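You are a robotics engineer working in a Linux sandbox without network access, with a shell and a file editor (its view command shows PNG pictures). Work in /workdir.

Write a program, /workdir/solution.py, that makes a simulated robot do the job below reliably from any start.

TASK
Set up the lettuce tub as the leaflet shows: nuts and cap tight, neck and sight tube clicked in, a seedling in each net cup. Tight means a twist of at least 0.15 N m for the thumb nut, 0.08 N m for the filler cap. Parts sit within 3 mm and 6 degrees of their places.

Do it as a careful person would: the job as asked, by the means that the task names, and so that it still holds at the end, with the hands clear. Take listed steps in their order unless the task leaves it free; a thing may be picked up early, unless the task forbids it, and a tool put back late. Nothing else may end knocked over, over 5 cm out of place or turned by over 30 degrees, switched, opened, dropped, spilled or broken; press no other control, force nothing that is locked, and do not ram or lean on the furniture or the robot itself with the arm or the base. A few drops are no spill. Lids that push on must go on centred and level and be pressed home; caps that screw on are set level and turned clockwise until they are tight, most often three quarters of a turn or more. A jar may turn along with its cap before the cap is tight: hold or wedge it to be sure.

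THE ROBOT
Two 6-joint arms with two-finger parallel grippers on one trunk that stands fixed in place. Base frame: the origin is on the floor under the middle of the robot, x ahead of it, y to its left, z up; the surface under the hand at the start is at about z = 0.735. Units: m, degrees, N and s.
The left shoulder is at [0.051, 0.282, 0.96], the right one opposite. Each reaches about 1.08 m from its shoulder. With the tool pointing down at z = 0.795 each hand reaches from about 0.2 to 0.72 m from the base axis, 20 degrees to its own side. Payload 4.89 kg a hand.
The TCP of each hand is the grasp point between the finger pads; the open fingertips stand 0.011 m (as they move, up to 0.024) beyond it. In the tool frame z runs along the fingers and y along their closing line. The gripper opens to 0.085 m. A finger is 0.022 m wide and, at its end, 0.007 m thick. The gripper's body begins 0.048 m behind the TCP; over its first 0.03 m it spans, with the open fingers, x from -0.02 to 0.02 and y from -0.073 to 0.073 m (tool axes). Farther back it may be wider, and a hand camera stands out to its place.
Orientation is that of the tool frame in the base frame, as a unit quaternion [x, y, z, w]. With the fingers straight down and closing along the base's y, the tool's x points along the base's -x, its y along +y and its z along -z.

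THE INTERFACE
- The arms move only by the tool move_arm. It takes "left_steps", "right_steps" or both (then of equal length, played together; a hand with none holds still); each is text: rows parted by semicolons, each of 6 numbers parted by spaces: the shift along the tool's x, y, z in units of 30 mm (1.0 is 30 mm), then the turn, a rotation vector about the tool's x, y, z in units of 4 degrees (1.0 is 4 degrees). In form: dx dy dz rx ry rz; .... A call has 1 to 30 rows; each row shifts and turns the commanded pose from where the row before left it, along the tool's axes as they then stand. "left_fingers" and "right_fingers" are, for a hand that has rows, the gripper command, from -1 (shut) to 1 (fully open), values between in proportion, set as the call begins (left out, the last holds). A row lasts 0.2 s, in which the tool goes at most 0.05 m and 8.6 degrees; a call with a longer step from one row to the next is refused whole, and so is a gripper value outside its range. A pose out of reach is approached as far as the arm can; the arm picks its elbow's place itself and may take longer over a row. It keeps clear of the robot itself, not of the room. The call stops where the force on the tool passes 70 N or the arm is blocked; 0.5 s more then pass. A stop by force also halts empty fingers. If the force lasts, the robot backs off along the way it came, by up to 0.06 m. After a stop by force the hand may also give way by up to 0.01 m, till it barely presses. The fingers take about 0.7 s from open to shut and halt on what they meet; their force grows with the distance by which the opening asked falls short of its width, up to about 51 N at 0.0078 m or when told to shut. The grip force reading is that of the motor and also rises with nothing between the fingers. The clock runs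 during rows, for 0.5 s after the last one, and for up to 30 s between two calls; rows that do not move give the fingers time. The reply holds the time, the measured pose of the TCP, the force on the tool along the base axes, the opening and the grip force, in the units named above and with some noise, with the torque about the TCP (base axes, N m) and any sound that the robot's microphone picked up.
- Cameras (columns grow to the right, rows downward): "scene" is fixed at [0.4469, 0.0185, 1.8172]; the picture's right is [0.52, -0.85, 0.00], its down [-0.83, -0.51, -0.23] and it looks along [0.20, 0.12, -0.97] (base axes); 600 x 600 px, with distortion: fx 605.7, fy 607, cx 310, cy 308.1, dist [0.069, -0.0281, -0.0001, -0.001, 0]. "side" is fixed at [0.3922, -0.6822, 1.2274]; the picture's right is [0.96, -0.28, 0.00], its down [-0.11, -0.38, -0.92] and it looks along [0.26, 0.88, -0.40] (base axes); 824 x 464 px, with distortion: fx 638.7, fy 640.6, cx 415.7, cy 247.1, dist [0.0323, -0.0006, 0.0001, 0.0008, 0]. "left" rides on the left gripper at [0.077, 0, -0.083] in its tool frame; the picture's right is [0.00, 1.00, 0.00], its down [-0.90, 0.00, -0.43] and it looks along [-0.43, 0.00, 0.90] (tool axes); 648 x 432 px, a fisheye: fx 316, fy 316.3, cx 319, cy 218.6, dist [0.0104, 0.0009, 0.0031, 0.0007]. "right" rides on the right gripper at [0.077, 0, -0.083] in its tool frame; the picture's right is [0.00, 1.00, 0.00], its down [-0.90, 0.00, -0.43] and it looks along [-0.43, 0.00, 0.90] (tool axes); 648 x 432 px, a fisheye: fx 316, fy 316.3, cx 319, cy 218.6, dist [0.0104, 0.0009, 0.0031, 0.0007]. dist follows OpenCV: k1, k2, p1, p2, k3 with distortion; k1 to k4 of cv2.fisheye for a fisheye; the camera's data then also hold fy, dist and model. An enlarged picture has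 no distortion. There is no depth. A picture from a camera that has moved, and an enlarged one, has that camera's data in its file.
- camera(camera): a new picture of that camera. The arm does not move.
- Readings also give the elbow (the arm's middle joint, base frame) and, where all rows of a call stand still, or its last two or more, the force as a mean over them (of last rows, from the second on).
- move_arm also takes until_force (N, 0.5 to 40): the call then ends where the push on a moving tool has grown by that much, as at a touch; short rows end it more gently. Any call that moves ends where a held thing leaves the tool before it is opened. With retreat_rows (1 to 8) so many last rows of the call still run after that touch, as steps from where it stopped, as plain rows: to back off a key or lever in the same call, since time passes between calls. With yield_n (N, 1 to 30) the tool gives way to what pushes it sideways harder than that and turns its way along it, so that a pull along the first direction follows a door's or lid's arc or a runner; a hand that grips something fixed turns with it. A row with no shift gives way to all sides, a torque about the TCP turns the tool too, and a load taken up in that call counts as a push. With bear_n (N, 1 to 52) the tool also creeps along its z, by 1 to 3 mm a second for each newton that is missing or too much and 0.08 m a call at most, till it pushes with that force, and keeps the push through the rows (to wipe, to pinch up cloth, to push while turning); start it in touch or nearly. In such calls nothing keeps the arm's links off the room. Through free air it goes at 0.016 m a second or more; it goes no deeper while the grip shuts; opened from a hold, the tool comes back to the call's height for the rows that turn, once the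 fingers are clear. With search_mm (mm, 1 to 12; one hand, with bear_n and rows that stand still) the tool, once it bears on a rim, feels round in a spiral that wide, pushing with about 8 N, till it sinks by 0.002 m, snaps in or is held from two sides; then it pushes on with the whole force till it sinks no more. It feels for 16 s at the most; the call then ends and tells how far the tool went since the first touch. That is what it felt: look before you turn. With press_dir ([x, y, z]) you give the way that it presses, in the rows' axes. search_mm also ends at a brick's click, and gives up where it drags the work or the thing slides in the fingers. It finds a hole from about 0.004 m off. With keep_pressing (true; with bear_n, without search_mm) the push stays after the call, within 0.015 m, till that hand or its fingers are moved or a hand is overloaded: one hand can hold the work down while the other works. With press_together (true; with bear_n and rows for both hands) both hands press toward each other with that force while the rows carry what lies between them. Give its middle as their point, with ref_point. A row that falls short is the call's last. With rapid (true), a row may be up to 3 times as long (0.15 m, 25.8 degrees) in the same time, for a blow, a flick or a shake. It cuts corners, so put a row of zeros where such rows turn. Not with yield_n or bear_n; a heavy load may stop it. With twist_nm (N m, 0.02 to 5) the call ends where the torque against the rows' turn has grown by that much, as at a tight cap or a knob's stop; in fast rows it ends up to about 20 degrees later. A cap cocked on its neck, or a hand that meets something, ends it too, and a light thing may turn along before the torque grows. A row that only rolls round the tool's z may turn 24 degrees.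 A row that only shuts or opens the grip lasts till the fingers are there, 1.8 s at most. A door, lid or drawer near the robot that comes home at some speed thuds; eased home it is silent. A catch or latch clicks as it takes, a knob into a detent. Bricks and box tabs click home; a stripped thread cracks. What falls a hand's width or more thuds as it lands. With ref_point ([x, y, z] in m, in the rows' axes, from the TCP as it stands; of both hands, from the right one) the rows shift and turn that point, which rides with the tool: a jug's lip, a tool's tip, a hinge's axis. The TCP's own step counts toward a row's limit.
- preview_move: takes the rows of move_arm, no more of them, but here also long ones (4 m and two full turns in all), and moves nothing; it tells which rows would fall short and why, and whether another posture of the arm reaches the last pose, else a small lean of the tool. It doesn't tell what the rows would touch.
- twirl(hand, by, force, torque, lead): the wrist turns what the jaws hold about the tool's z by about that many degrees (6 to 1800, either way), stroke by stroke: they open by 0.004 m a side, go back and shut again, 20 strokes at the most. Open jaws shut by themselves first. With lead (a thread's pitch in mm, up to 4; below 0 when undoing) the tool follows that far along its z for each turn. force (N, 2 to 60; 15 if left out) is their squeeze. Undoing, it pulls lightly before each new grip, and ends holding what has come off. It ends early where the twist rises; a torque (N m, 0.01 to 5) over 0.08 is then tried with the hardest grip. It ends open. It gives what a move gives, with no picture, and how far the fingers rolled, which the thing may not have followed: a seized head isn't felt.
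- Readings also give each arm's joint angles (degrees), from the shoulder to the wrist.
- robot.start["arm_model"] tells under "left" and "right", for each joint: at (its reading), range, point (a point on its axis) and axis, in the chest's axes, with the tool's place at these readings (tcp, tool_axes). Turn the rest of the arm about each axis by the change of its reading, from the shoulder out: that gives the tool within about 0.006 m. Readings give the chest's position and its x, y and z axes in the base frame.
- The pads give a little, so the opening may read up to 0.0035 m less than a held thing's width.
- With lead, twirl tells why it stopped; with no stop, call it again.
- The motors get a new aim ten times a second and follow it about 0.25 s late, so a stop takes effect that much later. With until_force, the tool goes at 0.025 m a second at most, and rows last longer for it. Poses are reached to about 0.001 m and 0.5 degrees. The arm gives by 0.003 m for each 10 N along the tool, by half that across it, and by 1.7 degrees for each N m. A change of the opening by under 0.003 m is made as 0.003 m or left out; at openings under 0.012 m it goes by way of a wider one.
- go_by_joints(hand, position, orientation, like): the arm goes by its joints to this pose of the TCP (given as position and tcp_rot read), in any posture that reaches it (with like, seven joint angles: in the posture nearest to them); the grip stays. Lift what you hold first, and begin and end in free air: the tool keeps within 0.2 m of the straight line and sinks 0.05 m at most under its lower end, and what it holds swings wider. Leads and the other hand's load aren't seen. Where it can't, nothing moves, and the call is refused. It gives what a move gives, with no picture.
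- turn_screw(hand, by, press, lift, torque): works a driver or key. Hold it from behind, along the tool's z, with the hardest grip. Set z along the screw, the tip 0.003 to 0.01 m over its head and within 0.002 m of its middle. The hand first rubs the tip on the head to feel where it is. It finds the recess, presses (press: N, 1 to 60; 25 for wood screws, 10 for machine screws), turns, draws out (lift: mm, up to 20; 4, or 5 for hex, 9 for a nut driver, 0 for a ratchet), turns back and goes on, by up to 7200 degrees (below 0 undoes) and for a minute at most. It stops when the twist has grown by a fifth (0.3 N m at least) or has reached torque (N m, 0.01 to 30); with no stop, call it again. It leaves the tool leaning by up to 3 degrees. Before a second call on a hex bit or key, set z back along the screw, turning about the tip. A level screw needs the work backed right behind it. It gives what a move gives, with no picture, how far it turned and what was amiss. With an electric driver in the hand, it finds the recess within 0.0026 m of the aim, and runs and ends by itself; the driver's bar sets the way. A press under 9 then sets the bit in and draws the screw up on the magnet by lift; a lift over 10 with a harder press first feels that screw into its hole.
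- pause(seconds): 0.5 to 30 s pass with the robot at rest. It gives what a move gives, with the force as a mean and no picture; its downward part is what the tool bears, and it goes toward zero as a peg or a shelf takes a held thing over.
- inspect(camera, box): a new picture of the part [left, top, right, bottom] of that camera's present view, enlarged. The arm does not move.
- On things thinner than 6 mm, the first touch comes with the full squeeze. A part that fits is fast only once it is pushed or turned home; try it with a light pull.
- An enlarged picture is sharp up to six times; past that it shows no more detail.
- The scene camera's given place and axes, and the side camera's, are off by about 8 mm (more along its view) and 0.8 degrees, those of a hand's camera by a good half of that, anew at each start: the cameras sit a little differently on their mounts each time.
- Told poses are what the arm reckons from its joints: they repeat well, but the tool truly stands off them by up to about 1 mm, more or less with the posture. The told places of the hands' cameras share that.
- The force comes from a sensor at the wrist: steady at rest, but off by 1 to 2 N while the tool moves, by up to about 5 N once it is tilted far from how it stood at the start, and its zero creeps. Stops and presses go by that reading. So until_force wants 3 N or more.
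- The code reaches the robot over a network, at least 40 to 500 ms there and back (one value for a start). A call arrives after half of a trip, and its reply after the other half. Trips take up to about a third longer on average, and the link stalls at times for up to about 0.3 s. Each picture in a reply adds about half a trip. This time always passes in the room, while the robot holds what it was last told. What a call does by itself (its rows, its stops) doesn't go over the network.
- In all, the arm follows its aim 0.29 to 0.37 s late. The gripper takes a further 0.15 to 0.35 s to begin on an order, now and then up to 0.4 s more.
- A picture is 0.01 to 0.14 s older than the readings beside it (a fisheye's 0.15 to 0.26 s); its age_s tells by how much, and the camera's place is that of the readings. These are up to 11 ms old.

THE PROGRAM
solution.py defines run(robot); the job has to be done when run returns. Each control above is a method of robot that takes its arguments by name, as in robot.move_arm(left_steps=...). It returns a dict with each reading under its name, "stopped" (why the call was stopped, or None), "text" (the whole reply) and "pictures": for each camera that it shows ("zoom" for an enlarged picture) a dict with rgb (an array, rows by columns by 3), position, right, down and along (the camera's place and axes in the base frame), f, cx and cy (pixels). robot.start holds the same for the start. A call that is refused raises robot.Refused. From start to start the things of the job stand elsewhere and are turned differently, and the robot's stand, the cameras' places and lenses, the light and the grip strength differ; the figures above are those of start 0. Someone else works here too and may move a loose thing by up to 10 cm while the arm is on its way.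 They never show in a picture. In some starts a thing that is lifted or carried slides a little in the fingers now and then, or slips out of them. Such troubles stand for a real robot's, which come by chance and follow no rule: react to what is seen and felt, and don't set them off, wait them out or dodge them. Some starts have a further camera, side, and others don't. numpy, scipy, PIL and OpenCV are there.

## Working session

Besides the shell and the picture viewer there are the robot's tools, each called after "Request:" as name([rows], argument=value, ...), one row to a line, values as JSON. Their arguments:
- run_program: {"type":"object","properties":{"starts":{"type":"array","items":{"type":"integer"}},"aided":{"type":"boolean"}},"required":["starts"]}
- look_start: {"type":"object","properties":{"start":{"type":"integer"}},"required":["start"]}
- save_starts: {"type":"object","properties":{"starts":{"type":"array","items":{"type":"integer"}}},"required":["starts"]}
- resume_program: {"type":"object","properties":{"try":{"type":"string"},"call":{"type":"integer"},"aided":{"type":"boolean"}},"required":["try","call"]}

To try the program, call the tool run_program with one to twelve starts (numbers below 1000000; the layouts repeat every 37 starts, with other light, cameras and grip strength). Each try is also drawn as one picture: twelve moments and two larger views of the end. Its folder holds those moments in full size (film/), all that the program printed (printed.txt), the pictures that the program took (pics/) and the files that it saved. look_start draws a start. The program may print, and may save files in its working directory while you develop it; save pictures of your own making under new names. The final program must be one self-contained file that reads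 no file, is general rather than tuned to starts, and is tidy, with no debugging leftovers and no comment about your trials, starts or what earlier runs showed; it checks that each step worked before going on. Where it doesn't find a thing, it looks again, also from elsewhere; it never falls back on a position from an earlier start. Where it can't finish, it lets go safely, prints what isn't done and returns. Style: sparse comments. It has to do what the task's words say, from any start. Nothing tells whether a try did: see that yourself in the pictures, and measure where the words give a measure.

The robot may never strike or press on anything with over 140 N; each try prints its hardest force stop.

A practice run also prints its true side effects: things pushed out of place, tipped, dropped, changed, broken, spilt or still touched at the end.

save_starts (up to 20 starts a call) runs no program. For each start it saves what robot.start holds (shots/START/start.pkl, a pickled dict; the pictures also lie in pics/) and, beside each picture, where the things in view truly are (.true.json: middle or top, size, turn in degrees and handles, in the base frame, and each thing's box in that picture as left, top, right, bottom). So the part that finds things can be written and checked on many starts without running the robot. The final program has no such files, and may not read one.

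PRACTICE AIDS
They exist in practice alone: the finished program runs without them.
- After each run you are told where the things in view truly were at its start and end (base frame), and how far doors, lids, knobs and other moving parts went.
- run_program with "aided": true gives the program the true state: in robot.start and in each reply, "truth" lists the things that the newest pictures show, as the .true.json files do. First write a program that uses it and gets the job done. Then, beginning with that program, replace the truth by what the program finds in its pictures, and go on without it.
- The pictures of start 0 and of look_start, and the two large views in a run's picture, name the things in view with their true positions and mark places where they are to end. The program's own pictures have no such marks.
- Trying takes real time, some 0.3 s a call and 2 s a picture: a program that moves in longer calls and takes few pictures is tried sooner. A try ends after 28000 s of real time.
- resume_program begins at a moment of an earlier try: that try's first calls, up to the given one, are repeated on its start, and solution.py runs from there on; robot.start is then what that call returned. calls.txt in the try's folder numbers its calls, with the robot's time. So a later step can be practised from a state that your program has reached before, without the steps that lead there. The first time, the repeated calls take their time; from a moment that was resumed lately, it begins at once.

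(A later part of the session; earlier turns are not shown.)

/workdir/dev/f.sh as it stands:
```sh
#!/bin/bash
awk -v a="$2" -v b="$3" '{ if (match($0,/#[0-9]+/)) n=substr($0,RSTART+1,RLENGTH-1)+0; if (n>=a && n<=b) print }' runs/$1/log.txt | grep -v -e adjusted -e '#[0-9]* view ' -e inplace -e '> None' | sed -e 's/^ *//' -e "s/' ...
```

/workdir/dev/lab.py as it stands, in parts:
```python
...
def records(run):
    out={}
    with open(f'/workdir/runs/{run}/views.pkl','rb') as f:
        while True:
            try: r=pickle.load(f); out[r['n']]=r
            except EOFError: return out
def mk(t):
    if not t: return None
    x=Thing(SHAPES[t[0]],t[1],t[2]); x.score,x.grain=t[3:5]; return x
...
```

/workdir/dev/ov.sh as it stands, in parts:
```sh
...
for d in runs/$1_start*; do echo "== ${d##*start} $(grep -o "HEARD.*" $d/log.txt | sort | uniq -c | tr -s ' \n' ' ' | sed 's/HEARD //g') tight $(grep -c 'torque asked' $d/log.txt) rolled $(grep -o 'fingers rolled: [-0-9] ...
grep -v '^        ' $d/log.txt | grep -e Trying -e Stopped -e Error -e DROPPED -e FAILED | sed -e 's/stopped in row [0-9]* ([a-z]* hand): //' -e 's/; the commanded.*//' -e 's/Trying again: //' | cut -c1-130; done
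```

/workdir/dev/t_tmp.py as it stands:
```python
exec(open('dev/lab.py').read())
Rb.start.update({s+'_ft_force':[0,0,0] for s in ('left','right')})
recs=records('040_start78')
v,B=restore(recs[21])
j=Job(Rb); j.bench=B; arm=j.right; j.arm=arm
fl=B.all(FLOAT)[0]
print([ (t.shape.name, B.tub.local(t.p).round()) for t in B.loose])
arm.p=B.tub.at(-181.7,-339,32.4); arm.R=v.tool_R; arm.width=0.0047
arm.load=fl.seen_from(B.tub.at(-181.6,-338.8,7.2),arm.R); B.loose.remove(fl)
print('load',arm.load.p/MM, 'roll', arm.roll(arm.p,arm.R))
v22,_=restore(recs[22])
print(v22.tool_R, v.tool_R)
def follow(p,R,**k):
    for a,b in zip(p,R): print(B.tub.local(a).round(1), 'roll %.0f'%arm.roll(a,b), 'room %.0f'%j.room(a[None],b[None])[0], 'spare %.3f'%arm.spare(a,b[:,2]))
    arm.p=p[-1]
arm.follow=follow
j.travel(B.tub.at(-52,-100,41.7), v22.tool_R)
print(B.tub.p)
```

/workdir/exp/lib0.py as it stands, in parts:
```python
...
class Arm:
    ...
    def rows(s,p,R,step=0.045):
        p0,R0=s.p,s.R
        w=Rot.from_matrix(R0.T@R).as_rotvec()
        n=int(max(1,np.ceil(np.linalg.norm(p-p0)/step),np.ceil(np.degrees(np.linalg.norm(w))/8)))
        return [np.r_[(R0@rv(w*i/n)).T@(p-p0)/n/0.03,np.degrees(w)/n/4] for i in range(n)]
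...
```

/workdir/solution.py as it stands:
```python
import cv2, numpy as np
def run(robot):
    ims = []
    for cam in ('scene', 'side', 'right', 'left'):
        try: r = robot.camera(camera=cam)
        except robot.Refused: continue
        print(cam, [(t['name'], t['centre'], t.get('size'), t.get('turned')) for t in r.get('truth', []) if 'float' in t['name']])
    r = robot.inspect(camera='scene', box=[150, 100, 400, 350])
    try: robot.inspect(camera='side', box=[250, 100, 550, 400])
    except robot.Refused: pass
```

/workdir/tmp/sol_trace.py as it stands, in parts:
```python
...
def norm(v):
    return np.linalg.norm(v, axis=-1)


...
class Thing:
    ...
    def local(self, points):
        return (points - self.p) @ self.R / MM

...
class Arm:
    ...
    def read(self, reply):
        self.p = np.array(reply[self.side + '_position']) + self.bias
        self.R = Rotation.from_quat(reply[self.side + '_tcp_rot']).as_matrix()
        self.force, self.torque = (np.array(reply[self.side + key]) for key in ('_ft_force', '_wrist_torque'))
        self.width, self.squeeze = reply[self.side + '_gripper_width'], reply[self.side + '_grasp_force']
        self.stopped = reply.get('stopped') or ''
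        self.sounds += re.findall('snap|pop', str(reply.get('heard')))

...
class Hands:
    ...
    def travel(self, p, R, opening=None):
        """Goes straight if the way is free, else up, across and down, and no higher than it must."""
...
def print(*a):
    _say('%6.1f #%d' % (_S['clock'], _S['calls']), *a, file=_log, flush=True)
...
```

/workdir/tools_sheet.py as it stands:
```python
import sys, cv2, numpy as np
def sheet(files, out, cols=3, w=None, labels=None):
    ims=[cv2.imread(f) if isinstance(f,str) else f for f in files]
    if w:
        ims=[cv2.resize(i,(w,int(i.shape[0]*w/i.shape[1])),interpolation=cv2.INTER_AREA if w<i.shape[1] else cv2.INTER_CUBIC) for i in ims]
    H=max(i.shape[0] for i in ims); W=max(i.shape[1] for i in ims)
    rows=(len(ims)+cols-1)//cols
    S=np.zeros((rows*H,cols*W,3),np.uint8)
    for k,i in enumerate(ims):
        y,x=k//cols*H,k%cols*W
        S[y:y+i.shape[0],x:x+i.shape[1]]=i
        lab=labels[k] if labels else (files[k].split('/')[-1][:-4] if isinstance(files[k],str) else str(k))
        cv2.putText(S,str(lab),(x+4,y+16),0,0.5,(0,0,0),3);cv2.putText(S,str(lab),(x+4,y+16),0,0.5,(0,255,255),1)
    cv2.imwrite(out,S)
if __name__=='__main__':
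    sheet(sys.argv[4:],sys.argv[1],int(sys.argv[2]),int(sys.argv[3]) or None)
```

```bash
cd /workdir && cp tmp/sol_trace.py solution.py && ls runs/041_start78/pics/*.png && python3 - <<'E'
from PIL import Image
import glob
fs=sorted(glob.glob('runs/041_start78/pics/*.png'))
fs=[f for f in fs if 'zoom' in f or 'right' in f][-3:]
W=Image.new('RGB',(1650,500)); x=0
for f in fs:
    i=Image.open(f); i=i.resize((int(i.width*480/i.height),480)); W.paste(i,(x,0)); x+=i.width
W.save('tmp/s.png'); print(fs)
E
```

```text
runs/041_start78/pics/067_scene.png
runs/041_start78/pics/068_side.png
runs/041_start78/pics/069_right.png
runs/041_start78/pics/070_left.png
runs/041_start78/pics/071_zoom.png
runs/041_start78/pics/072_zoom.png
['runs/041_start78/pics/069_right.png', 'runs/041_start78/pics/071_zoom.png', 'runs/041_start78/pics/072_zoom.png']
```

View /workdir/tmp/s.png

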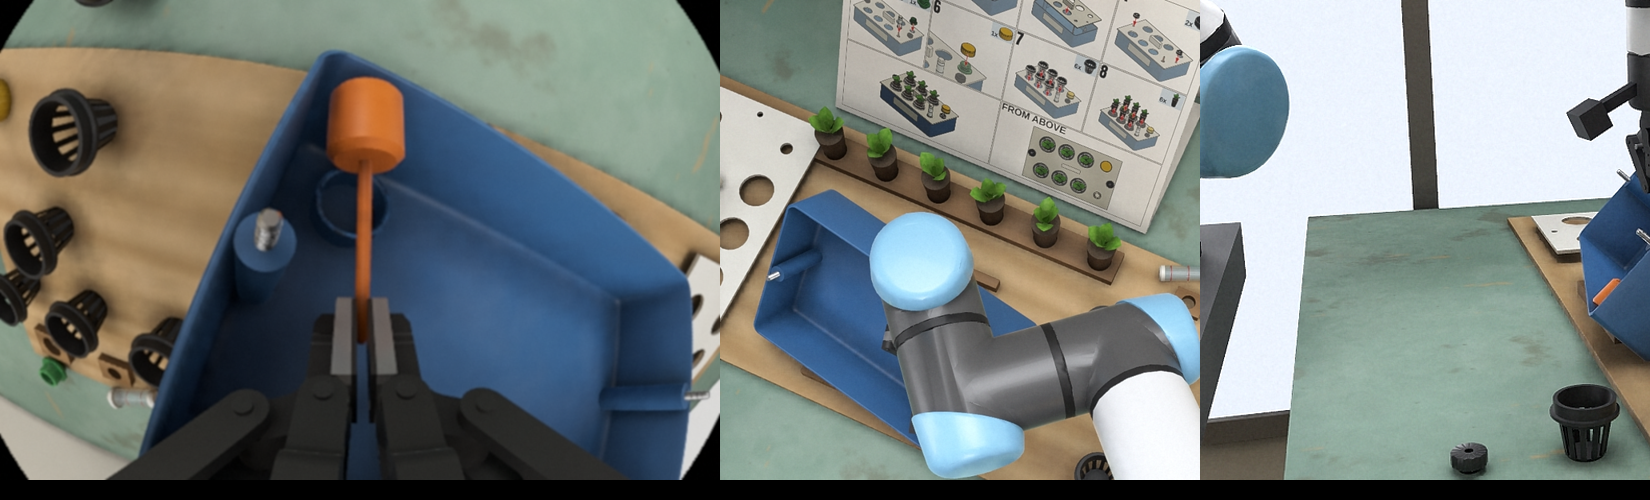

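```bash
cd /workdir && cat >> dev/t_tmp.py <<'E'
del arm.follow
arm.p=B.tub.at(-181.7,-339,32.4); arm.R=v.tool_R
def play(rows,*a,**k):
    txt=lambda rs:';'.join(' '.join(f'{v:.5f}' for v in r) for r in rs)
    open('solution.py','w').write(f'''
def run(robot):
    def show():
        r = robot.camera(camera='right')
        print([t['centre'] for t in r.get('truth', []) if 'float' in t['name']], r.get('right_position'))
    show()
    r = robot.move_arm(right_steps={txt(rows[:16])!r}, rapid=True)
    print(r['right_position'], r['right_ft_force'], r['stopped'], r['right_grasp_force'])
    show()
''')
    raise SystemExit
arm.play=play
j.travel(B.tub.at(-52,-100,41.7), v22.tool_R)
E
python3 dev/t_tmp.py >/dev/null; cut -c1-150 solution.py
```

```text
def run(robot):
    def show():
        r = robot.camera(camera='right')
        print([t['centre'] for t in r.get('truth', []) if 'float' in t['name']], r.get('right_position'))
    show()
    r = robot.move_arm(right_steps='0.00232 0.00241 -0.66666 -0.00000 -0.00000 0.00000;0.00232 0.00241 -0.66666 0.00000 0.00000 0.00000;0.00232 0.0024
    print(r['right_position'], r['right_ft_force'], r['stopped'], r['right_grasp_force'])
    show()
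```

Request:
resume_program(try="040_start78", call=50, aided=true)

```text
start 78: the program ran to its end; ended at 96 s after 3 calls; force stops 0; side effects: lt float is still touched; picture: runs/042_start78/film.png
truly, at the start (base frame, m): level float middle [0.425, -0.058, 0.783], turned 111.0 degrees; holed tub lid middle [0.655, 0.56, 0.77], turned 0.0 degrees; net cup middle [0.538, 0.003, 0.767], turned 5.0 degrees; lettuce seedling middle [0.78, 0.454, 0.786], turned -90.0 degrees; net cup middle [0.623, -0.044, 0.767], turned -82.0 degrees; lettuce seedling middle [0.781, 0.384, 0.786], turned -23.0 degrees; net cup middle [0.441, 0.009, 0.758], turned 12.0 degrees; lettuce seedling middle [0.781, 0.316, 0.786], turned 44.0 degrees; net cup middle [0.695, 0.065, 0.767], turned -90.0 degrees; lettuce seedling middle [0.78, 0.246, 0.786], turned 111.0 degrees; net cup middle [0.695, -0.02, 0.767], turned -90.0 degrees; lettuce seedling middle [0.779, 0.175, 0.786], turned 178.0 degrees; net cup middle [0.695, -0.105, 0.767], turned -90.0 degrees; lettuce seedling middle [0.78, 0.104, 0.786], turned -115.0 degrees; thumb nut middle [0.354, 0.008, 0.742], turned 56.0 degrees; thumb nut middle [0.481, -0.145, 0.744], turned 19.0 degrees
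truly, at the end (base frame, m): level float middle [0.558, 0.179, 0.865], turned 48.0 degrees; holed tub lid middle [0.655, 0.56, 0.77], turned 0.0 degrees; net cup middle [0.538, 0.003, 0.767], turned 5.0 degrees; lettuce seedling middle [0.78, 0.454, 0.786], turned -90.0 degrees; net cup middle [0.623, -0.044, 0.767], turned -82.0 degrees; lettuce seedling middle [0.781, 0.384, 0.786], turned -23.0 degrees; net cup middle [0.441, 0.009, 0.758], turned 12.0 degrees; lettuce seedling middle [0.781, 0.316, 0.786], turned 44.0 degrees; net cup middle [0.695, 0.065, 0.767], turned -90.0 degrees; lettuce seedling middle [0.78, 0.246, 0.786], turned 111.0 degrees; net cup middle [0.695, -0.02, 0.767], turned -90.0 degrees; lettuce seedling middle [0.779, 0.175, 0.786], turned 178.0 degrees; net cup middle [0.695, -0.105, 0.767], turned -90.0 degrees; lettuce seedling middle [0.78, 0.104, 0.786], turned -115.0 degrees; thumb nut middle [0.354, 0.008, 0.742], turned 56.0 degrees; thumb nut middle [0.481, -0.145, 0.744], turned 19.0 degrees
[[0.425, -0.058, 0.784]] None
[0.5572, 0.1795, 0.927] [-0.1, -0.5, -0.5] None 37.4
[[0.558, 0.179, 0.865]] None
```

```bash
cd /workdir && cp tmp/sol_trace.py solution.py && dev/f.sh 040_start77 370 720 170 | grep -vE 'move [lr] [0-9]+ (\{fingers: 1.0\})? ?\[' | head -120
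```

```text
1174.5 #373 examine cup@[  43.5 -385.8  -70. ] t0 s0.89 -> cup@[  43.9 -386.8  -70. ] t0 s0.86 [81, 82]
1174.5 #373 plan cup@[  43.9 -386.8  -70. ] t0 s0.86 0 -> left lean 0 width 49 open 62 lack 0.0 cost 1.5 cup@[-45.4  24.7 -28.4] t0 s0.00 1.0s
#374 move l 7 {fingers: 0.46} [  44.  -386.9   44.1] w62.4 g0.1 
1178.5 #375 confirm cup@[  43.5 -387.   -70. ] t0 s0.89 [-0.45 -0.18 -0.  ] shows 1.00
#376 move l 16 {until_force: 5} [  43.3 -386.4   -9.8] w62.4 g0.0 
#380 move l 1 {fingers: 0.06} [  44.2 -386.8  -10.1] w48.4 g16.4 
1195.6 #382 Trying again: the hand did not arrive (stopped in row 20 (left hand): the held thing left the tool; the commanded pose is now the measured one).
#384 move l 1 {fingers: 0.46} [-33.8   5.3 164.3] w62.0 g0.0 
1214.2 #396 examine cup@[-48.2 -33.9   6. ] t0 s0.82 -> cup@[-44.2 -37.3  53.7] t177 s0.77 [88, 89]
1214.2 #396 plan cup@[-44.2 -37.3  53.7] t177 s0.77 0 -> left lean 125 width 52 open 65 lack 0.0 cost 8.0 cup@[-205.2  -37.9  -64.9] t72 s0.00 6.6s
#397 move l 6 {fingers: 0.53} [-57.  -26.9  84. ] w64.8 g0.0 
1224.2 #398 confirm cup@[-43.3 -38.1  54.5] t174 s0.62 [ 0.22 -0.22  0.84] shows 0.94
#401 move l 16 {until_force: 5} [-56.  -27.1  31.9] w64.8 g0.0 
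#404 move l 1 {fingers: 0.09} [-56.6 -26.2  31. ] w49.6 g16.0 
#407 move l 14 {until_force: 3} [-204.6  -56.7  -33.6] w49.6 g15.7 stopped in row 7 (left hand): the force on the tool changed by as much as w
#408 move l 1 {fingers: 0.53} [-205.2  -55.9  -33.6] w65.7 g0.2 
1255.5 #413 examine cup@[ 131.8 -396.8  -70. ] t0 s0.88 -> cup@[ 131.8 -396.8  -70. ] t0 s0.88 [91, 92]
1255.5 #413 plan cup@[ 131.8 -396.8  -70. ] t0 s0.88 0 -> left lean -10 width 49 open 62 lack 0.0 cost 2.3 cup@[-45.4  24.7 -28.4] t0 s0.00 0.7s
#414 move l 7 {fingers: 0.46} [ 128.8 -395.8   44.5] w62.4 g0.1 
1259.1 #415 confirm cup@[ 131.7 -397.2  -70. ] t0 s0.87 [-0.13 -0.38 -0.  ] shows 1.00
#419 move l 16 {until_force: 5} [ 128.3 -396.7  -10.5] w62.4 g0.1 
#421 move l 1 {fingers: 0.06} [ 128.5 -396.7  -10.5] w47.2 g11.6 
1278.9 #424 load cup@[-44.2  24.4  16.6] t0 s0.71 [-1.22  0.09  2.47] [-0.    0.25 -0.02] shows 0.94 view 94
1278.9 #424 align lid 1.20 lid@[ 0.8 -1.3  6. ] t0 s0.00
1278.9 #424 track [ 0.21 -0.13  0.  ] yaw 0.08 view 94
#428 move l 5 {until_force: 4} [-47.2  26.3  68.6] w47.2 g11.1 
#429 move l 17 {until_force: 4} [-46.7  26.8  31.6] w47.2 g11.7 stopped in row 16 (left hand): the force on the tool changed by as much as 
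#430 move l 1 {fingers: 0.46} [-46.7  26.8  31.6] w62.9 g0.1 
1298.0 #436 examine cup@[-205.2  -37.9  -64.9] t72 s1.00 -> cup@[-200.8  -61.4  -64.2] t74 s0.92 [96, 97]
1298.0 #436 plan cup@[-200.8  -61.4  -64.2] t74 s0.92 0 -> left lean -10 width 49 open 62 lack 0.0 cost 3.5 cup@[-205.   30.  -79.] t0 s0.00 0.7s
#437 move l 11 {fingers: 0.46} [-207.6 -117.7    9.7] w62.4 g0.1 
1302.4 #438 confirm cup@[-200.8  -61.8  -64.2] t74 s0.88 [ 0.03 -0.47 -0.  ] shows 1.00
#442 move l 16 {until_force: 5} [-206.6 -118.4  -44.9] w62.4 g0.0 
#445 move l 1 {fingers: 0.06} [-206.8 -118.4  -44.7] w47.2 g11.6 
#448 move l 14 {until_force: 3} [-206.6   29.4  -19.4] w47.2 g11.3 stopped in row 11 (left hand): the force on the tool changed by as much as 
#449 move l 1 {fingers: 0.46} [-206.7   29.4  -19.4] w62.4 g0.1 
1332.7 #454 examine cup@[-205.   30.  -79.] t0 s1.00 -> cup@[-202.8   31.1  -79. ] t0 s0.92 [99, 100]
1332.7 #454 plan cup@[-202.8   31.1  -79. ] t0 s0.92 0 -> left lean 0 width 49 open 62 lack 0.0 cost 1.6 cup@[-45.1 -37.4 -28.4] t0 s0.00 0.8s
#455 move l 4 {fingers: 0.46} [-203.1   30.9   36.1] w62.4 g0.2 
1335.8 #456 confirm cup@[-203.    30.8  -79. ] t0 s0.92 [-0.21 -0.31 -0.  ] shows 1.00
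#457 move l 16 {until_force: 5} [-202.9   30.8  -19. ] w62.4 g0.0 
#458 move l 1 {fingers: 0.06} [-202.8   30.8  -18.7] w48.0 g14.0 
1348.4 #461 load cup@[-43.8 -35.9  14.6] t0 s0.75 [-1.85  0.01  2.96] [-0.07 -0.27 -0.11] shows 0.96 view 102
1348.4 #461 align lid 1.23 lid@[ 1.3 -0.7  6. ] t0 s0.00
1348.4 #461 track [0.45 0.69 0.  ] yaw 0.05 view 102
#462 move l 5 {until_force: 4} [-44.9 -37.   69.2] w48.0 g14.2 
#463 move l 17 {until_force: 4} [-44.5 -37.   32.3] w48.0 g14.0 stopped in row 15 (left hand): the force on the tool changed by as much as 
#464 move l 1 {fingers: 0.46} [-44.5 -37.   32.3] w62.4 g0.1 
1363.0 #470 examine seedling@[ 171.5 -173.6  -70. ] t0 s0.84 -> seedling@[ 171.5 -173.6  -70. ] t0 s0.84 [104, 105]
1363.0 #470 plan seedling@[ 171.5 -173.6  -70. ] t0 s0.84 0 -> left lean 0 width 34 open 48 lack 0.0 cost 1.6 seedling@[ 47.2  87.4 -21. ] t0 s0.00 1.1s
#471 move l 4 {fingers: 0.12} [ 171.6 -174.1   49.7] w47.2 g0.0 
1366.3 #472 confirm seedling@[ 170.8 -174.7  -70. ] t0 s0.84 [-0.69 -1.1  -0.  ] shows 1.00
#476 move l 16 {until_force: 5} [ 170.8 -174.8   -5. ] w47.2 g0.0 
#477 move l 1 {fingers: -0.13} [ 170.8 -174.8   -4.9] w37.2 g0.0 
#478 move l 1 {fingers: -0.24} [ 170.8 -174.8   -4.8] w32.3 g0.6 
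1385.1 #481 load seedling@[50.4 87.  24. ] t1 s0.78 [-3.3  -0.16  5.15] [0.13 1.24 0.11] shows 0.98 view 107
1385.1 #481 track [-0.82 -0.34  0.  ] yaw 0.05 view 107
#484 move l 5 {until_force: 4} [46.5 87.1 86.2] w32.3 g0.2 
#485 move l 17 {until_force: 4} [46.6 87.1 43.9] w32.3 g0.2 
#486 move l 1 {fingers: 0.12} [46.6 87.1 43.9] w47.2 g0.0 
1402.9 #492 examine seedling@[171.4 -33.6 -70. ] t0 s0.82 -> seedling@[170.7 -33.8 -70. ] t0 s0.76 [109, 110]
1402.9 #492 plan seedling@[170.7 -33.8 -70. ] t0 s0.76 0 -> left lean 0 width 34 open 48 lack 0.0 cost 2.1 seedling@[ 47.3  25.4 -21. ] t0 s0.00 0.8s
#493 move l 9 {fingers: 0.12} [170.8 -34.4  49.2] w47.2 g0.1 
1407.0 #494 confirm seedling@[170.6 -34.5 -70. ] t0 s0.65 [-0.1  -0.74 -0.  ] shows 1.00
#495 move l 16 {until_force: 5} [170.2 -33.8  -6.2] w47.2 g0.1 
#497 move l 1 {fingers: -0.13} [170.6 -34.4  -5.2] w37.2 g0.1 
#498 move l 1 {fingers: -0.24} [170.6 -34.4  -5.2] w32.8 g0.3 
1421.4 #501 load seedling@[47.5 24.7 26.1] t2 s0.84 [-2.17 -0.12  4.45] [-0.15  1.65 -0.  ] shows 0.98 view 112
1421.4 #501 track [-0.17 -0.75  0.  ] yaw 0.05 view 112
#503 move l 5 {until_force: 4} [46.9 24.3 85.8] w32.3 g1.2 
#504 move l 17 {until_force: 4} [47.3 24.5 43.1] w32.3 g0.4 
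#505 move l 1 {fingers: 0.12} [47.3 24.5 43.1] w47.6 g0.0 
1437.6 #511 examine seedling@[169.9  35.7 -70. ] t0 s0.83 -> seedling@[170.3  35.9 -70. ] t0 s0.80 [114, 115]
1437.6 #511 plan seedling@[170.3  35.9 -70. ] t0 s0.80 0 -> left lean 0 width 34 open 48 lack 0.0 cost 1.7 seedling@[ 47.3 -36.6 -21. ] t0 s0.00 0.7s
#512 move l 4 {fingers: 0.12} [169.8  36.2  49. ] w47.2 g0.1 
1440.7 #513 confirm seedling@[170.5  36.8 -70. ] t0 s0.70 [ 0.19  0.95 -0.  ] shows 1.00
#517 move l 16 {until_force: 5} [169.7  36.6  -6.6] w47.2 g0.0 
#519 move l 1 {fingers: -0.13} [170.4  37.3  -5.2] w37.2 g0.1 
#520 move l 1 {fingers: -0.24} [170.3  37.3  -5.1] w32.3 g0.6 
1461.6 #523 load seedling@[ 47.1 -37.1  27.5] t2 s0.84 [-1.84 -0.1   3.2 ] [-0.15  1.36  0.05] shows 0.96 view 117
1461.6 #523 track [ 0.42 -0.43  0.  ] yaw 0.05 view 117
#525 move l 5 {until_force: 4} [ 48.  -37.6  85.9] w32.3 g0.2 
#526 move l 17 {until_force: 4} [ 48.1 -37.4  43.5] w32.3 g0.7 
#527 move l 1 {fingers: 0.12} [ 48.1 -37.4  43.5] w47.6 g0.2 
1477.8 #533 examine seedling@[ 171.2 -103.3  -70. ] t0 s0.81 -> seedling@[ 171.2 -103.3  -70. ] t0 s0.81 [119, 120]
1477.8 #533 plan seedling@[ 171.2 -103.3  -70. ] t0 s0.81 0 -> left lean 0 width 34 open 48 lack 0.0 cost 1.4 seedling@[-44.8  87.3 -21. ] t0 s0.00 1.0s
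#534 move l 4 {fingers: 0.12} [ 170.7 -102.9   49.3] w47.2 g0.1 
1480.9 #535 confirm seedling@[ 172.  -103.5  -70. ] t0 s0.60 [ 0.86 -0.23 -0.  ] shows 1.00
#537 move l 16 {until_force: 5} [ 171.8 -103.6   -6.2] w47.2 g0.1 
#538 move l 1 {fingers: -0.13} [ 171.8 -103.6   -6.2] w37.2 g0.1 
#539 move l 1 {fingers: -0.24} [ 171.8 -103.6   -6.1] w32.3 g0.8 
1497.0 #542 load seedling@[-42.4  87.5  27. ] t1 s0.75 [-1.51 -0.07  2.5 ] [-0.02  1.21 -0.15] shows 0.98 view 122
1497.0 #542 track [ 0.51 -0.13  0.  ] yaw 0.05 view 122
#546 move l 5 {until_force: 4} [-44.5  86.6  84.4] w32.3 g0.1 
#549 move l 17 {until_force: 4} [-44.6  87.   41.8] w32.3 g0.0 
#550 move l 1 {fingers: 0.12} [-44.6  87.   41.9] w47.2 g0.0 
1519.1 #556 examine seedling@[169.9 106.5 -70. ] t0 s0.82 -> seedling@[169.5 106.6 -70. ] t0 s0.83 [124, 125]
1519.1 #556 plan seedling@[169.5 106.6 -70. ] t0 s0.83 0 -> left lean 0 width 34 open 48 lack 0.0 cost 3.6 seedling@[-44.7  25.3 -21. ] t0 s0.00 0.7s
#557 move l 7 {fingers: 0.12} [169.8 106.4  53. ] w47.2 g0.0 
1522.7 #558 confirm seedling@[170.  105.7 -70. ] t0 s0.72 [ 0.42 -0.97 -0.  ] shows 1.00
#560 move l 16 {until_force: 5} [170.5 105.5  -1.6] w47.2 g0.0 
#564 move l 1 {fingers: -0.13} [169.2 105.8  -1.6] w37.2 g0.1 
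#565 move l 1 {fingers: -0.24} [169.2 105.8  -1.4] w32.8 g0.5 
1542.9 #568 load seedling@[-44.1  23.4  29.8] t3 s-0.02 [ 0.73  0.09 -0.41] [ 0.07 -2.89  0.  ] shows 0.92 view 127
1542.9 #568 Trying again: the seedling sits badly in the fingers.
1545.9 #570 load seedling@[-43.3  21.5  79.6] t3 s0.02 [-1.43  0.08 -0.6 ] [-0.2  -3.13 -0.14] shows 0.94 view 128
#571 move l 1 {fingers: 0.12} [-45.9  25.  147.5] w47.2 g0.1 
1563.0 #583 examine seedling@[169.4 176.6 -70. ] t0 s0.80 -> seedling@[169.4 176.2 -70. ] t0 s0.86 [133, 134]
1563.0 #583 plan seedling@[169.4 176.2 -70. ] t0 s0.86 0 -> left lean 0 width 34 open 48 lack 0.0 cost 1.9 seedling@[-44.7  25.3 -21. ] t0 s0.00 0.7s
#584 move l 5 {fingers: 0.12} [169.4 177.1  49.2] w47.2 g0.1 
1566.2 #585 confirm seedling@[169.  175.2 -70. ] t0 s0.83 [-0.37 -1.02 -0.  ] shows 1.00
#587 move l 16 {until_force: 5} [168.4 175.1  -5.1] w47.2 g0.1 
#591 move l 1 {fingers: -0.13} [168.2 175.   -5.4] w37.2 g0.0 
#592 move l 1 {fingers: -0.24} [168.2 175.   -5.3] w32.3 g0.4 
1586.5 #595 load seedling@[-44.3  25.6  28.4] t1 s0.82 [-1.39  0.17  1.85] [-0.78  1.14  0.13] shows 0.96 view 136
1586.5 #595 track [-0.5  -1.19  0.  ] yaw 0.05 view 136
#597 move l 5 {until_force: 4} [-45.3  23.7  85.8] w32.3 g0.3 
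#598 move l 17 {until_force: 4} [-45.1  24.1  43.5] w32.3 g0.6 
#599 move l 1 {fingers: 0.12} [-45.1  24.1  43.5] w47.6 g0.1 
1653.8 #637 examine seedling@[ 81.7 150.3 -55.9] t87 s0.55 -> seedling@[151.7 129.  -50.3] t93 s0.60 [153, 154]
```

```bash
cd /workdir && awk '{for(i=1;i<=2;i++) if ($i ~ /^#[0-9]+$/) {n=substr($i,2)+0; if (n>=630 && n<=1000) print; break}}' runs/040_start77/log.txt | grep -E 'examine|confirm|Trying|load|until_force|fingers.: -0\.[1-9]|-> (left|right)|HEARD' | sed 's/  */ /g; s/stopped in row [0-9]* ([a-z]* hand): //; s/the force on the tool changed by as much as.*/TOUCH/' | cut -c1-190 | head -90
```

```text
1653.8 #637 examine seedling@[ 81.7 150.3 -55.9] t87 s0.55 -> seedling@[151.7 129. -50.3] t93 s0.60 [153, 154]
1653.8 #637 plan seedling@[151.7 129. -50.3] t93 s0.60 0 -> left lean 110 width 30 open 43 lack 0.0 cost 10.7 seedling@[-170.7 -39.9 -66.9] t84 s0.00 9.8s
1666.7 #639 confirm seedling@[151.5 129.5 -51.9] t91 s0.11 [ 1.11 -0.66 -0.33] shows 1.00
1666.7 #639 Trying again: the seedling is no longer where it was.
1683.4 #652 examine seedling@[ 98.5 97.1 -70. ] t0 s0.37 -> None [160, 161]
1697.0 #662 examine seedling@[163. 146. -58.2] t81 s0.34 -> None [165, 166]
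1746.2 #692 examine seedling@[163. 113.8 -58.4] t84 s0.53 -> seedling@[127.3 94.6 -65.2] t24 s0.69 [179, 180]
1746.2 #692 plan seedling@[127.3 94.6 -65.2] t24 s0.69 0 -> left lean 45 width 30 open 43 lack 0.0 cost 8.2 seedling@[-205. -60. -79.] t0 s0.00 0.9s
1749.9 #694 confirm seedling@[126. 93.4 -65.6] t22 s0.76 [ 0.09 -0.53 0.19] shows 0.98
 #697 move l 17 {'until_force': 5} [127.4 97.1 -31.6] F [3. 0. 1.] w43.5 g0.0 
 #701 move l 1 {'fingers': -0.22} [127.7 98.3 -30.4] F [3. 1. 0.] w33.6 g0.1 
 #702 move l 1 {'fingers': -0.32} [127.6 98.3 -30.2] F [2. 1. 1.] w29.3 g1.6 
1767.5 #704 Trying again: the hand did not arrive (the held thing left the tool; the commanded pose is now the measured one).
1770.1 #706 load seedling@[127.1 94.1 26.2] t23 s0.48 [-0.87 0.2 0.06] [-0.11 -1.47 -0.05] shows 0.71 view 182
1772.8 #708 load seedling@[129.3 93.8 -35.6] t23 s0.48 [-1.76 0.15 -0.23] [-0.11 -0.99 0.02] shows 0.69 view 183
 #709 move l 14 {'until_force': 3} [128.2 97.7 -31.7] F [2. 1. 0.] w29.5 g2.7 
1794.3 #722 examine seedling@[165.9 105.4 -55.1] t88 s0.52 -> None [188, 189]
1871.3 #768 examine seedling@[172. 101.6 -50.3] t94 s0.58 -> seedling@[166.6 97.7 -44.6] t95 s0.65 [209, 210]
1871.3 #768 plan seedling@[166.6 97.7 -44.6] t95 s0.65 0 -> left lean -90 width 30 open 43 lack 0.0 cost 10.0 seedling@[-170.7 -39.9 -66.9] t84 s0.00 9.0s
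1885.1 #770 confirm seedling@[166.7 98. -45.5] t95 s0.88 [ 0.16 0.33 -0.87] shows 0.96
 #771 move l 16 {'until_force': 5} [147.8 104.2 -28.1] F [2. 1. 0.] w43.3 g0.0 
 #772 move l 1 {'fingers': -0.24} [147.8 104.2 -28. ] F [2. 1. 0.] w32.3 g0.1 
 #773 move l 1 {'fingers': -0.34} [147.6 104.3 -27.9] F [2. 1. 0.] w27.6 g0.1 the held thing left the tool; the commanded p
 #774 move l 1 {'fingers': -0.34} [147.7 104.3 -27.8] F [2. 1. 0.] w27.6 g0.0 
1908.6 #778 load seedling@[-170.4 -40.4 -38.2] t83 s-0.01 [ 0.44 0.02 -0.67] [-0.05 -1.34 -0.01] shows 0.79 view 212
 #779 move l 13 {'until_force': 3} [-184.8 -49. -45.3] F [2. 0. 1.] w27.6 g0.0 
1921.0 #785 examine seedling@[-170.7 -39.9 -66.9] t84 s1.00 -> None [213, 214]
1998.4 #832 examine seedling@[171.2 100.7 -46.6] t100 s0.55 -> seedling@[164.7 112.6 -56.5] t85 s0.63 [234, 235]
1998.4 #832 plan seedling@[164.7 112.6 -56.5] t85 s0.63 0 -> left lean 110 width 34 open 46 lack 0.0 cost 12.5 seedling@[-170.7 -39.9 -66.9] t84 s0.00 9.0s
2010.3 #834 confirm seedling@[165.4 111.7 -53. ] t90 s0.64 [ 0.89 -2.15 0.28] shows 1.00
 #836 move l 16 {'until_force': 5} [131.4 103. -35.7] F [2. 0. 1.] w46.3 g0.1 
 #840 move l 1 {'fingers': -0.15} [131. 102.4 -36.5] F [ 2. -0. 1.] w36.4 g0.0 
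 #841 move l 1 {'fingers': -0.25} [131. 102.4 -36.2] F [ 2. -0. 2.] w31.6 g0.4 
2024.6 #842 Trying again: the seedling did not come up (the held thing left the tool; the commanded pose is now the measured one).
2027.2 #844 load seedling@[163.2 110.9 0.1] t74 s0.23 [-0.81 -0.13 3.21] [-0.23 15.27 -0.15] shows 0.94 view 237
2112.8 #897 examine seedling@[186.7 110.8 -65.6] t71 s0.49 -> seedling@[165.9 107.5 -50.6] t93 s0.65 [260, 261]
 #900 move l 16 {'until_force': 4} [133. 67.1 -34.7] F [ 1. -0. 2.] w0.0 g31.5 
 #901 move l 10 {'until_force': 4} [132.5 107.1 -33.9] F [ 1. -0. 1.] w0.0 g31.6 
2134.7 #907 examine seedling@[165.8 147.8 -50.6] t93 s0.65 -> seedling@[164.2 133.8 -42.6] t101 s0.68 [262, 263]
2134.7 #907 plan seedling@[164.2 133.8 -42.6] t101 s0.68 0 -> left lean 90 width 30 open 43 lack 0.0 cost 8.1 seedling@[-170.7 -39.9 -66.9] t84 s0.00 8.6s
2145.7 #909 confirm seedling@[167.2 132.8 -36. ] t107 s0.66 [ 3.92 -0.17 2.65] shows 0.92
 #911 move l 15 {'until_force': 5} [144.6 138.5 -22.9] F [1. 1. 1.] w43.3 g0.1 
 #912 move l 1 {'fingers': -0.24} [144.6 138.5 -22.9] F [1. 1. 1.] w32.3 g0.1 
 #913 move l 1 {'fingers': -0.34} [144.6 138.5 -22.9] F [1. 1. 1.] w28.4 g0.2 
2162.7 #916 load seedling@[-169.4 -37.6 -28.5] t95 s-0.02 [-1.36 0.08 -1.41] [ -0.06 -10.97 -0.02] shows 0.96 view 265
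 #917 move l 14 {'until_force': 3} [-184.5 -46.5 -46.6] F [ 1. -0. 1.] w28.4 g0.0 
2175.0 #923 examine seedling@[-170.7 -39.9 -66.9] t84 s1.00 -> None [266, 267]
2244.8 #965 Trying again: no seedling is in sight.
2263.2 #978 examine seedling@[126. 146. -55.1] t88 s0.61 -> seedling@[164.7 136.8 -50. ] t93 s0.68 [292, 293]
2263.2 #978 plan seedling@[164.7 136.8 -50. ] t93 s0.68 0 -> left lean 90 width 32 open 46 lack 0.0 cost 9.9 seedling@[-170.7 -39.9 -66.9] t84 s0.00 9.3s
2275.3 #980 confirm seedling@[166.6 133.2 -42.4] t101 s0.67 [ 2.48 -0.61 2.45] shows 0.83
 #983 move l 16 {'until_force': 5} [133.6 138.9 -31.6] F [1. 1. 1.] w45.2 g0.1 
 #987 move l 1 {'fingers': -0.19} [133.6 139.1 -31. ] F [1. 0. 0.] w34.4 g0.1 
 #988 move l 1 {'fingers': -0.3} [133.6 139.1 -31. ] F [1. 0. 0.] w30.4 g0.0 
2298.7 #991 load seedling@[-170.5 -39.2 -31.3] t92 s0.02 [-0.84 -0.08 0.02] [ 0.02 -7.65 -0.02] shows 0.88 view 295
 #992 move l 14 {'until_force': 3} [-196. -53.8 -46.5] F [1. 0. 2.] w30.4 g0.1 
```

```bash
cd /workdir && cat dev/show.py; cat > dev/t_tmp.py <<'E'
exec(open('dev/lab.py').read())
recs=records('040_start77')
last=None
for n,r in recs.items():
    if n<125: continue
    tub=mk(r['state']['bench']['tub'])
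    for t in r['truth'] or []:
        if 'seedl' in t['name']:
            c=tub.local(np.array(t['centre']))
            if c[2]<0 and not (abs(c[0]-170)<4 and abs(c[1]-176)<4 and c[2]>-33):
                k=tuple((c/3).round())
                if last is None or norm(c-last)>3: print(n,r['call'],c.round(),{a:b for a,b in t.items() if a not in('centre','name','box','size')})
                last=c
E
python3 dev/t_tmp.py | cut -c1-200
```

```text
# show.py RUN n[:crop_mm] ... : crops round the view's centre, no overlay
exec(open('dev/lab.py').read())
def crop(v,c,half,size=320,gamma=0.7):
    uv=v.project(np.array(c)); r=half*MM*v.f/norm(c-v.eye); k=size/2/r; o=uv-r
    M=np.array([[k,0,-k*o[0]],[0,k,-k*o[1]]]); im=cv2.warpAffine(v.rgb[...,::-1],M,(size,size),flags=cv2.INTER_CUBIC)
    return (255*(im/255)**gamma).astype(np.uint8),M
def over(im,M,v,t,col=(255,0,255)):
    X,T,N,C=t.shape.edges(t.p,t.R,v.eye)
    for p in v.project(X):
        if np.abs(p).max()<1e4: cv2.circle(im,tuple(np.round((M@[*p,1])*16).astype(int)),10,col,-1,cv2.LINE_AA,4)
    return im
def tile(ims,cols,out='tmp/s.png'):
    ims=ims+[0*ims[0]]*(-len(ims)%cols)
    cv2.imwrite(out,np.vstack([np.hstack(ims[i:i+cols]) for i in range(0,len(ims),cols)]))
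def label(im,s): cv2.putText(im,s,(3,13),0,0.42,(0,0,255),1,cv2.LINE_AA); return im
if __name__=='__main__' and len(sys.argv)>1 and sys.argv[0].endswith('show.py'):
    ims=[]; half=30
    for a in sys.argv[1:]:
        if '_start' in a: run=a; R=records(a); continue
        if a.startswith('h'): half=float(a[1:]); continue
        r=R[int(a)]; v,B=restore(r); c=r['centre']
        if v.load: c=v.load.carried_by(v.tool_p,v.tool_R).middle
        im,M=crop(v,c,half,256); ims.append(label(im,run[9:]+':'+a))
    tile(ims,5)
125 556 [169. 105. -29.] {'yaw': -23.0, 'tilt': 0, 'foot_top_z': [0.744, 0.828]}
127 568 [112.  95. -30.] {'yaw': -131.0, 'tilt': 32, 'foot_top_z': [0.735, 0.834]}
183 708 [123.  95.  -6.] {'yaw': -101.0, 'tilt': 81, 'foot_top_z': [0.776, 0.842]}
184 713 [125.  99. -47.] {'yaw': -90.0, 'tilt': 94, 'foot_top_z': [0.739, 0.796]}
212 778 [128.  99. -50.] {'yaw': -78.0, 'tilt': 104, 'foot_top_z': [0.728, 0.801]}
262 905 [126. 133. -51.] {'yaw': -79.0, 'tilt': 103, 'foot_top_z': [0.729, 0.8]}
336 1108 [121. 166. -52.] {'yaw': -82.0, 'tilt': 102, 'foot_top_z': [0.729, 0.798]}
360 1167 [116. 169. -53.] {'yaw': -73.0, 'tilt': 100, 'foot_top_z': [0.729, 0.796]}
375 1207 [113. 186. -53.] {'yaw': -77.0, 'tilt': 99, 'foot_top_z': [0.729, 0.795]}
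396 1259 [112. 182. -53.] {'yaw': -80.0, 'tilt': 99, 'foot_top_z': [0.729, 0.795]}
439 1374 [109. 187. -54.] {'yaw': -79.0, 'tilt': 99, 'foot_top_z': [0.729, 0.794]}
523 1581 [105. 178. -56.] {'yaw': -98.0, 'tilt': 85, 'foot_top_z': [0.734, 0.784]}
576 1715 [102. 176. -56.] {'yaw': -98.0, 'tilt': 85, 'foot_top_z': [0.734, 0.784]}
642 1898 [ 99. 169. -57.] {'yaw': -100.0, 'tilt': 85, 'foot_top_z': [0.728, 0.789]}
680 2003 [102. 169. -57.] {'yaw': -99.0, 'tilt': 85, 'foot_top_z': [0.728, 0.789]}
702 2060 [102. 161. -57.] {'yaw': -112.0, 'tilt': 85, 'foot_top_z': [0.73, 0.785]}
707 2080 [111. 168. -56.] {'yaw': -34.0, 'tilt': 85, 'foot_top_z': [0.736, 0.783]}
```

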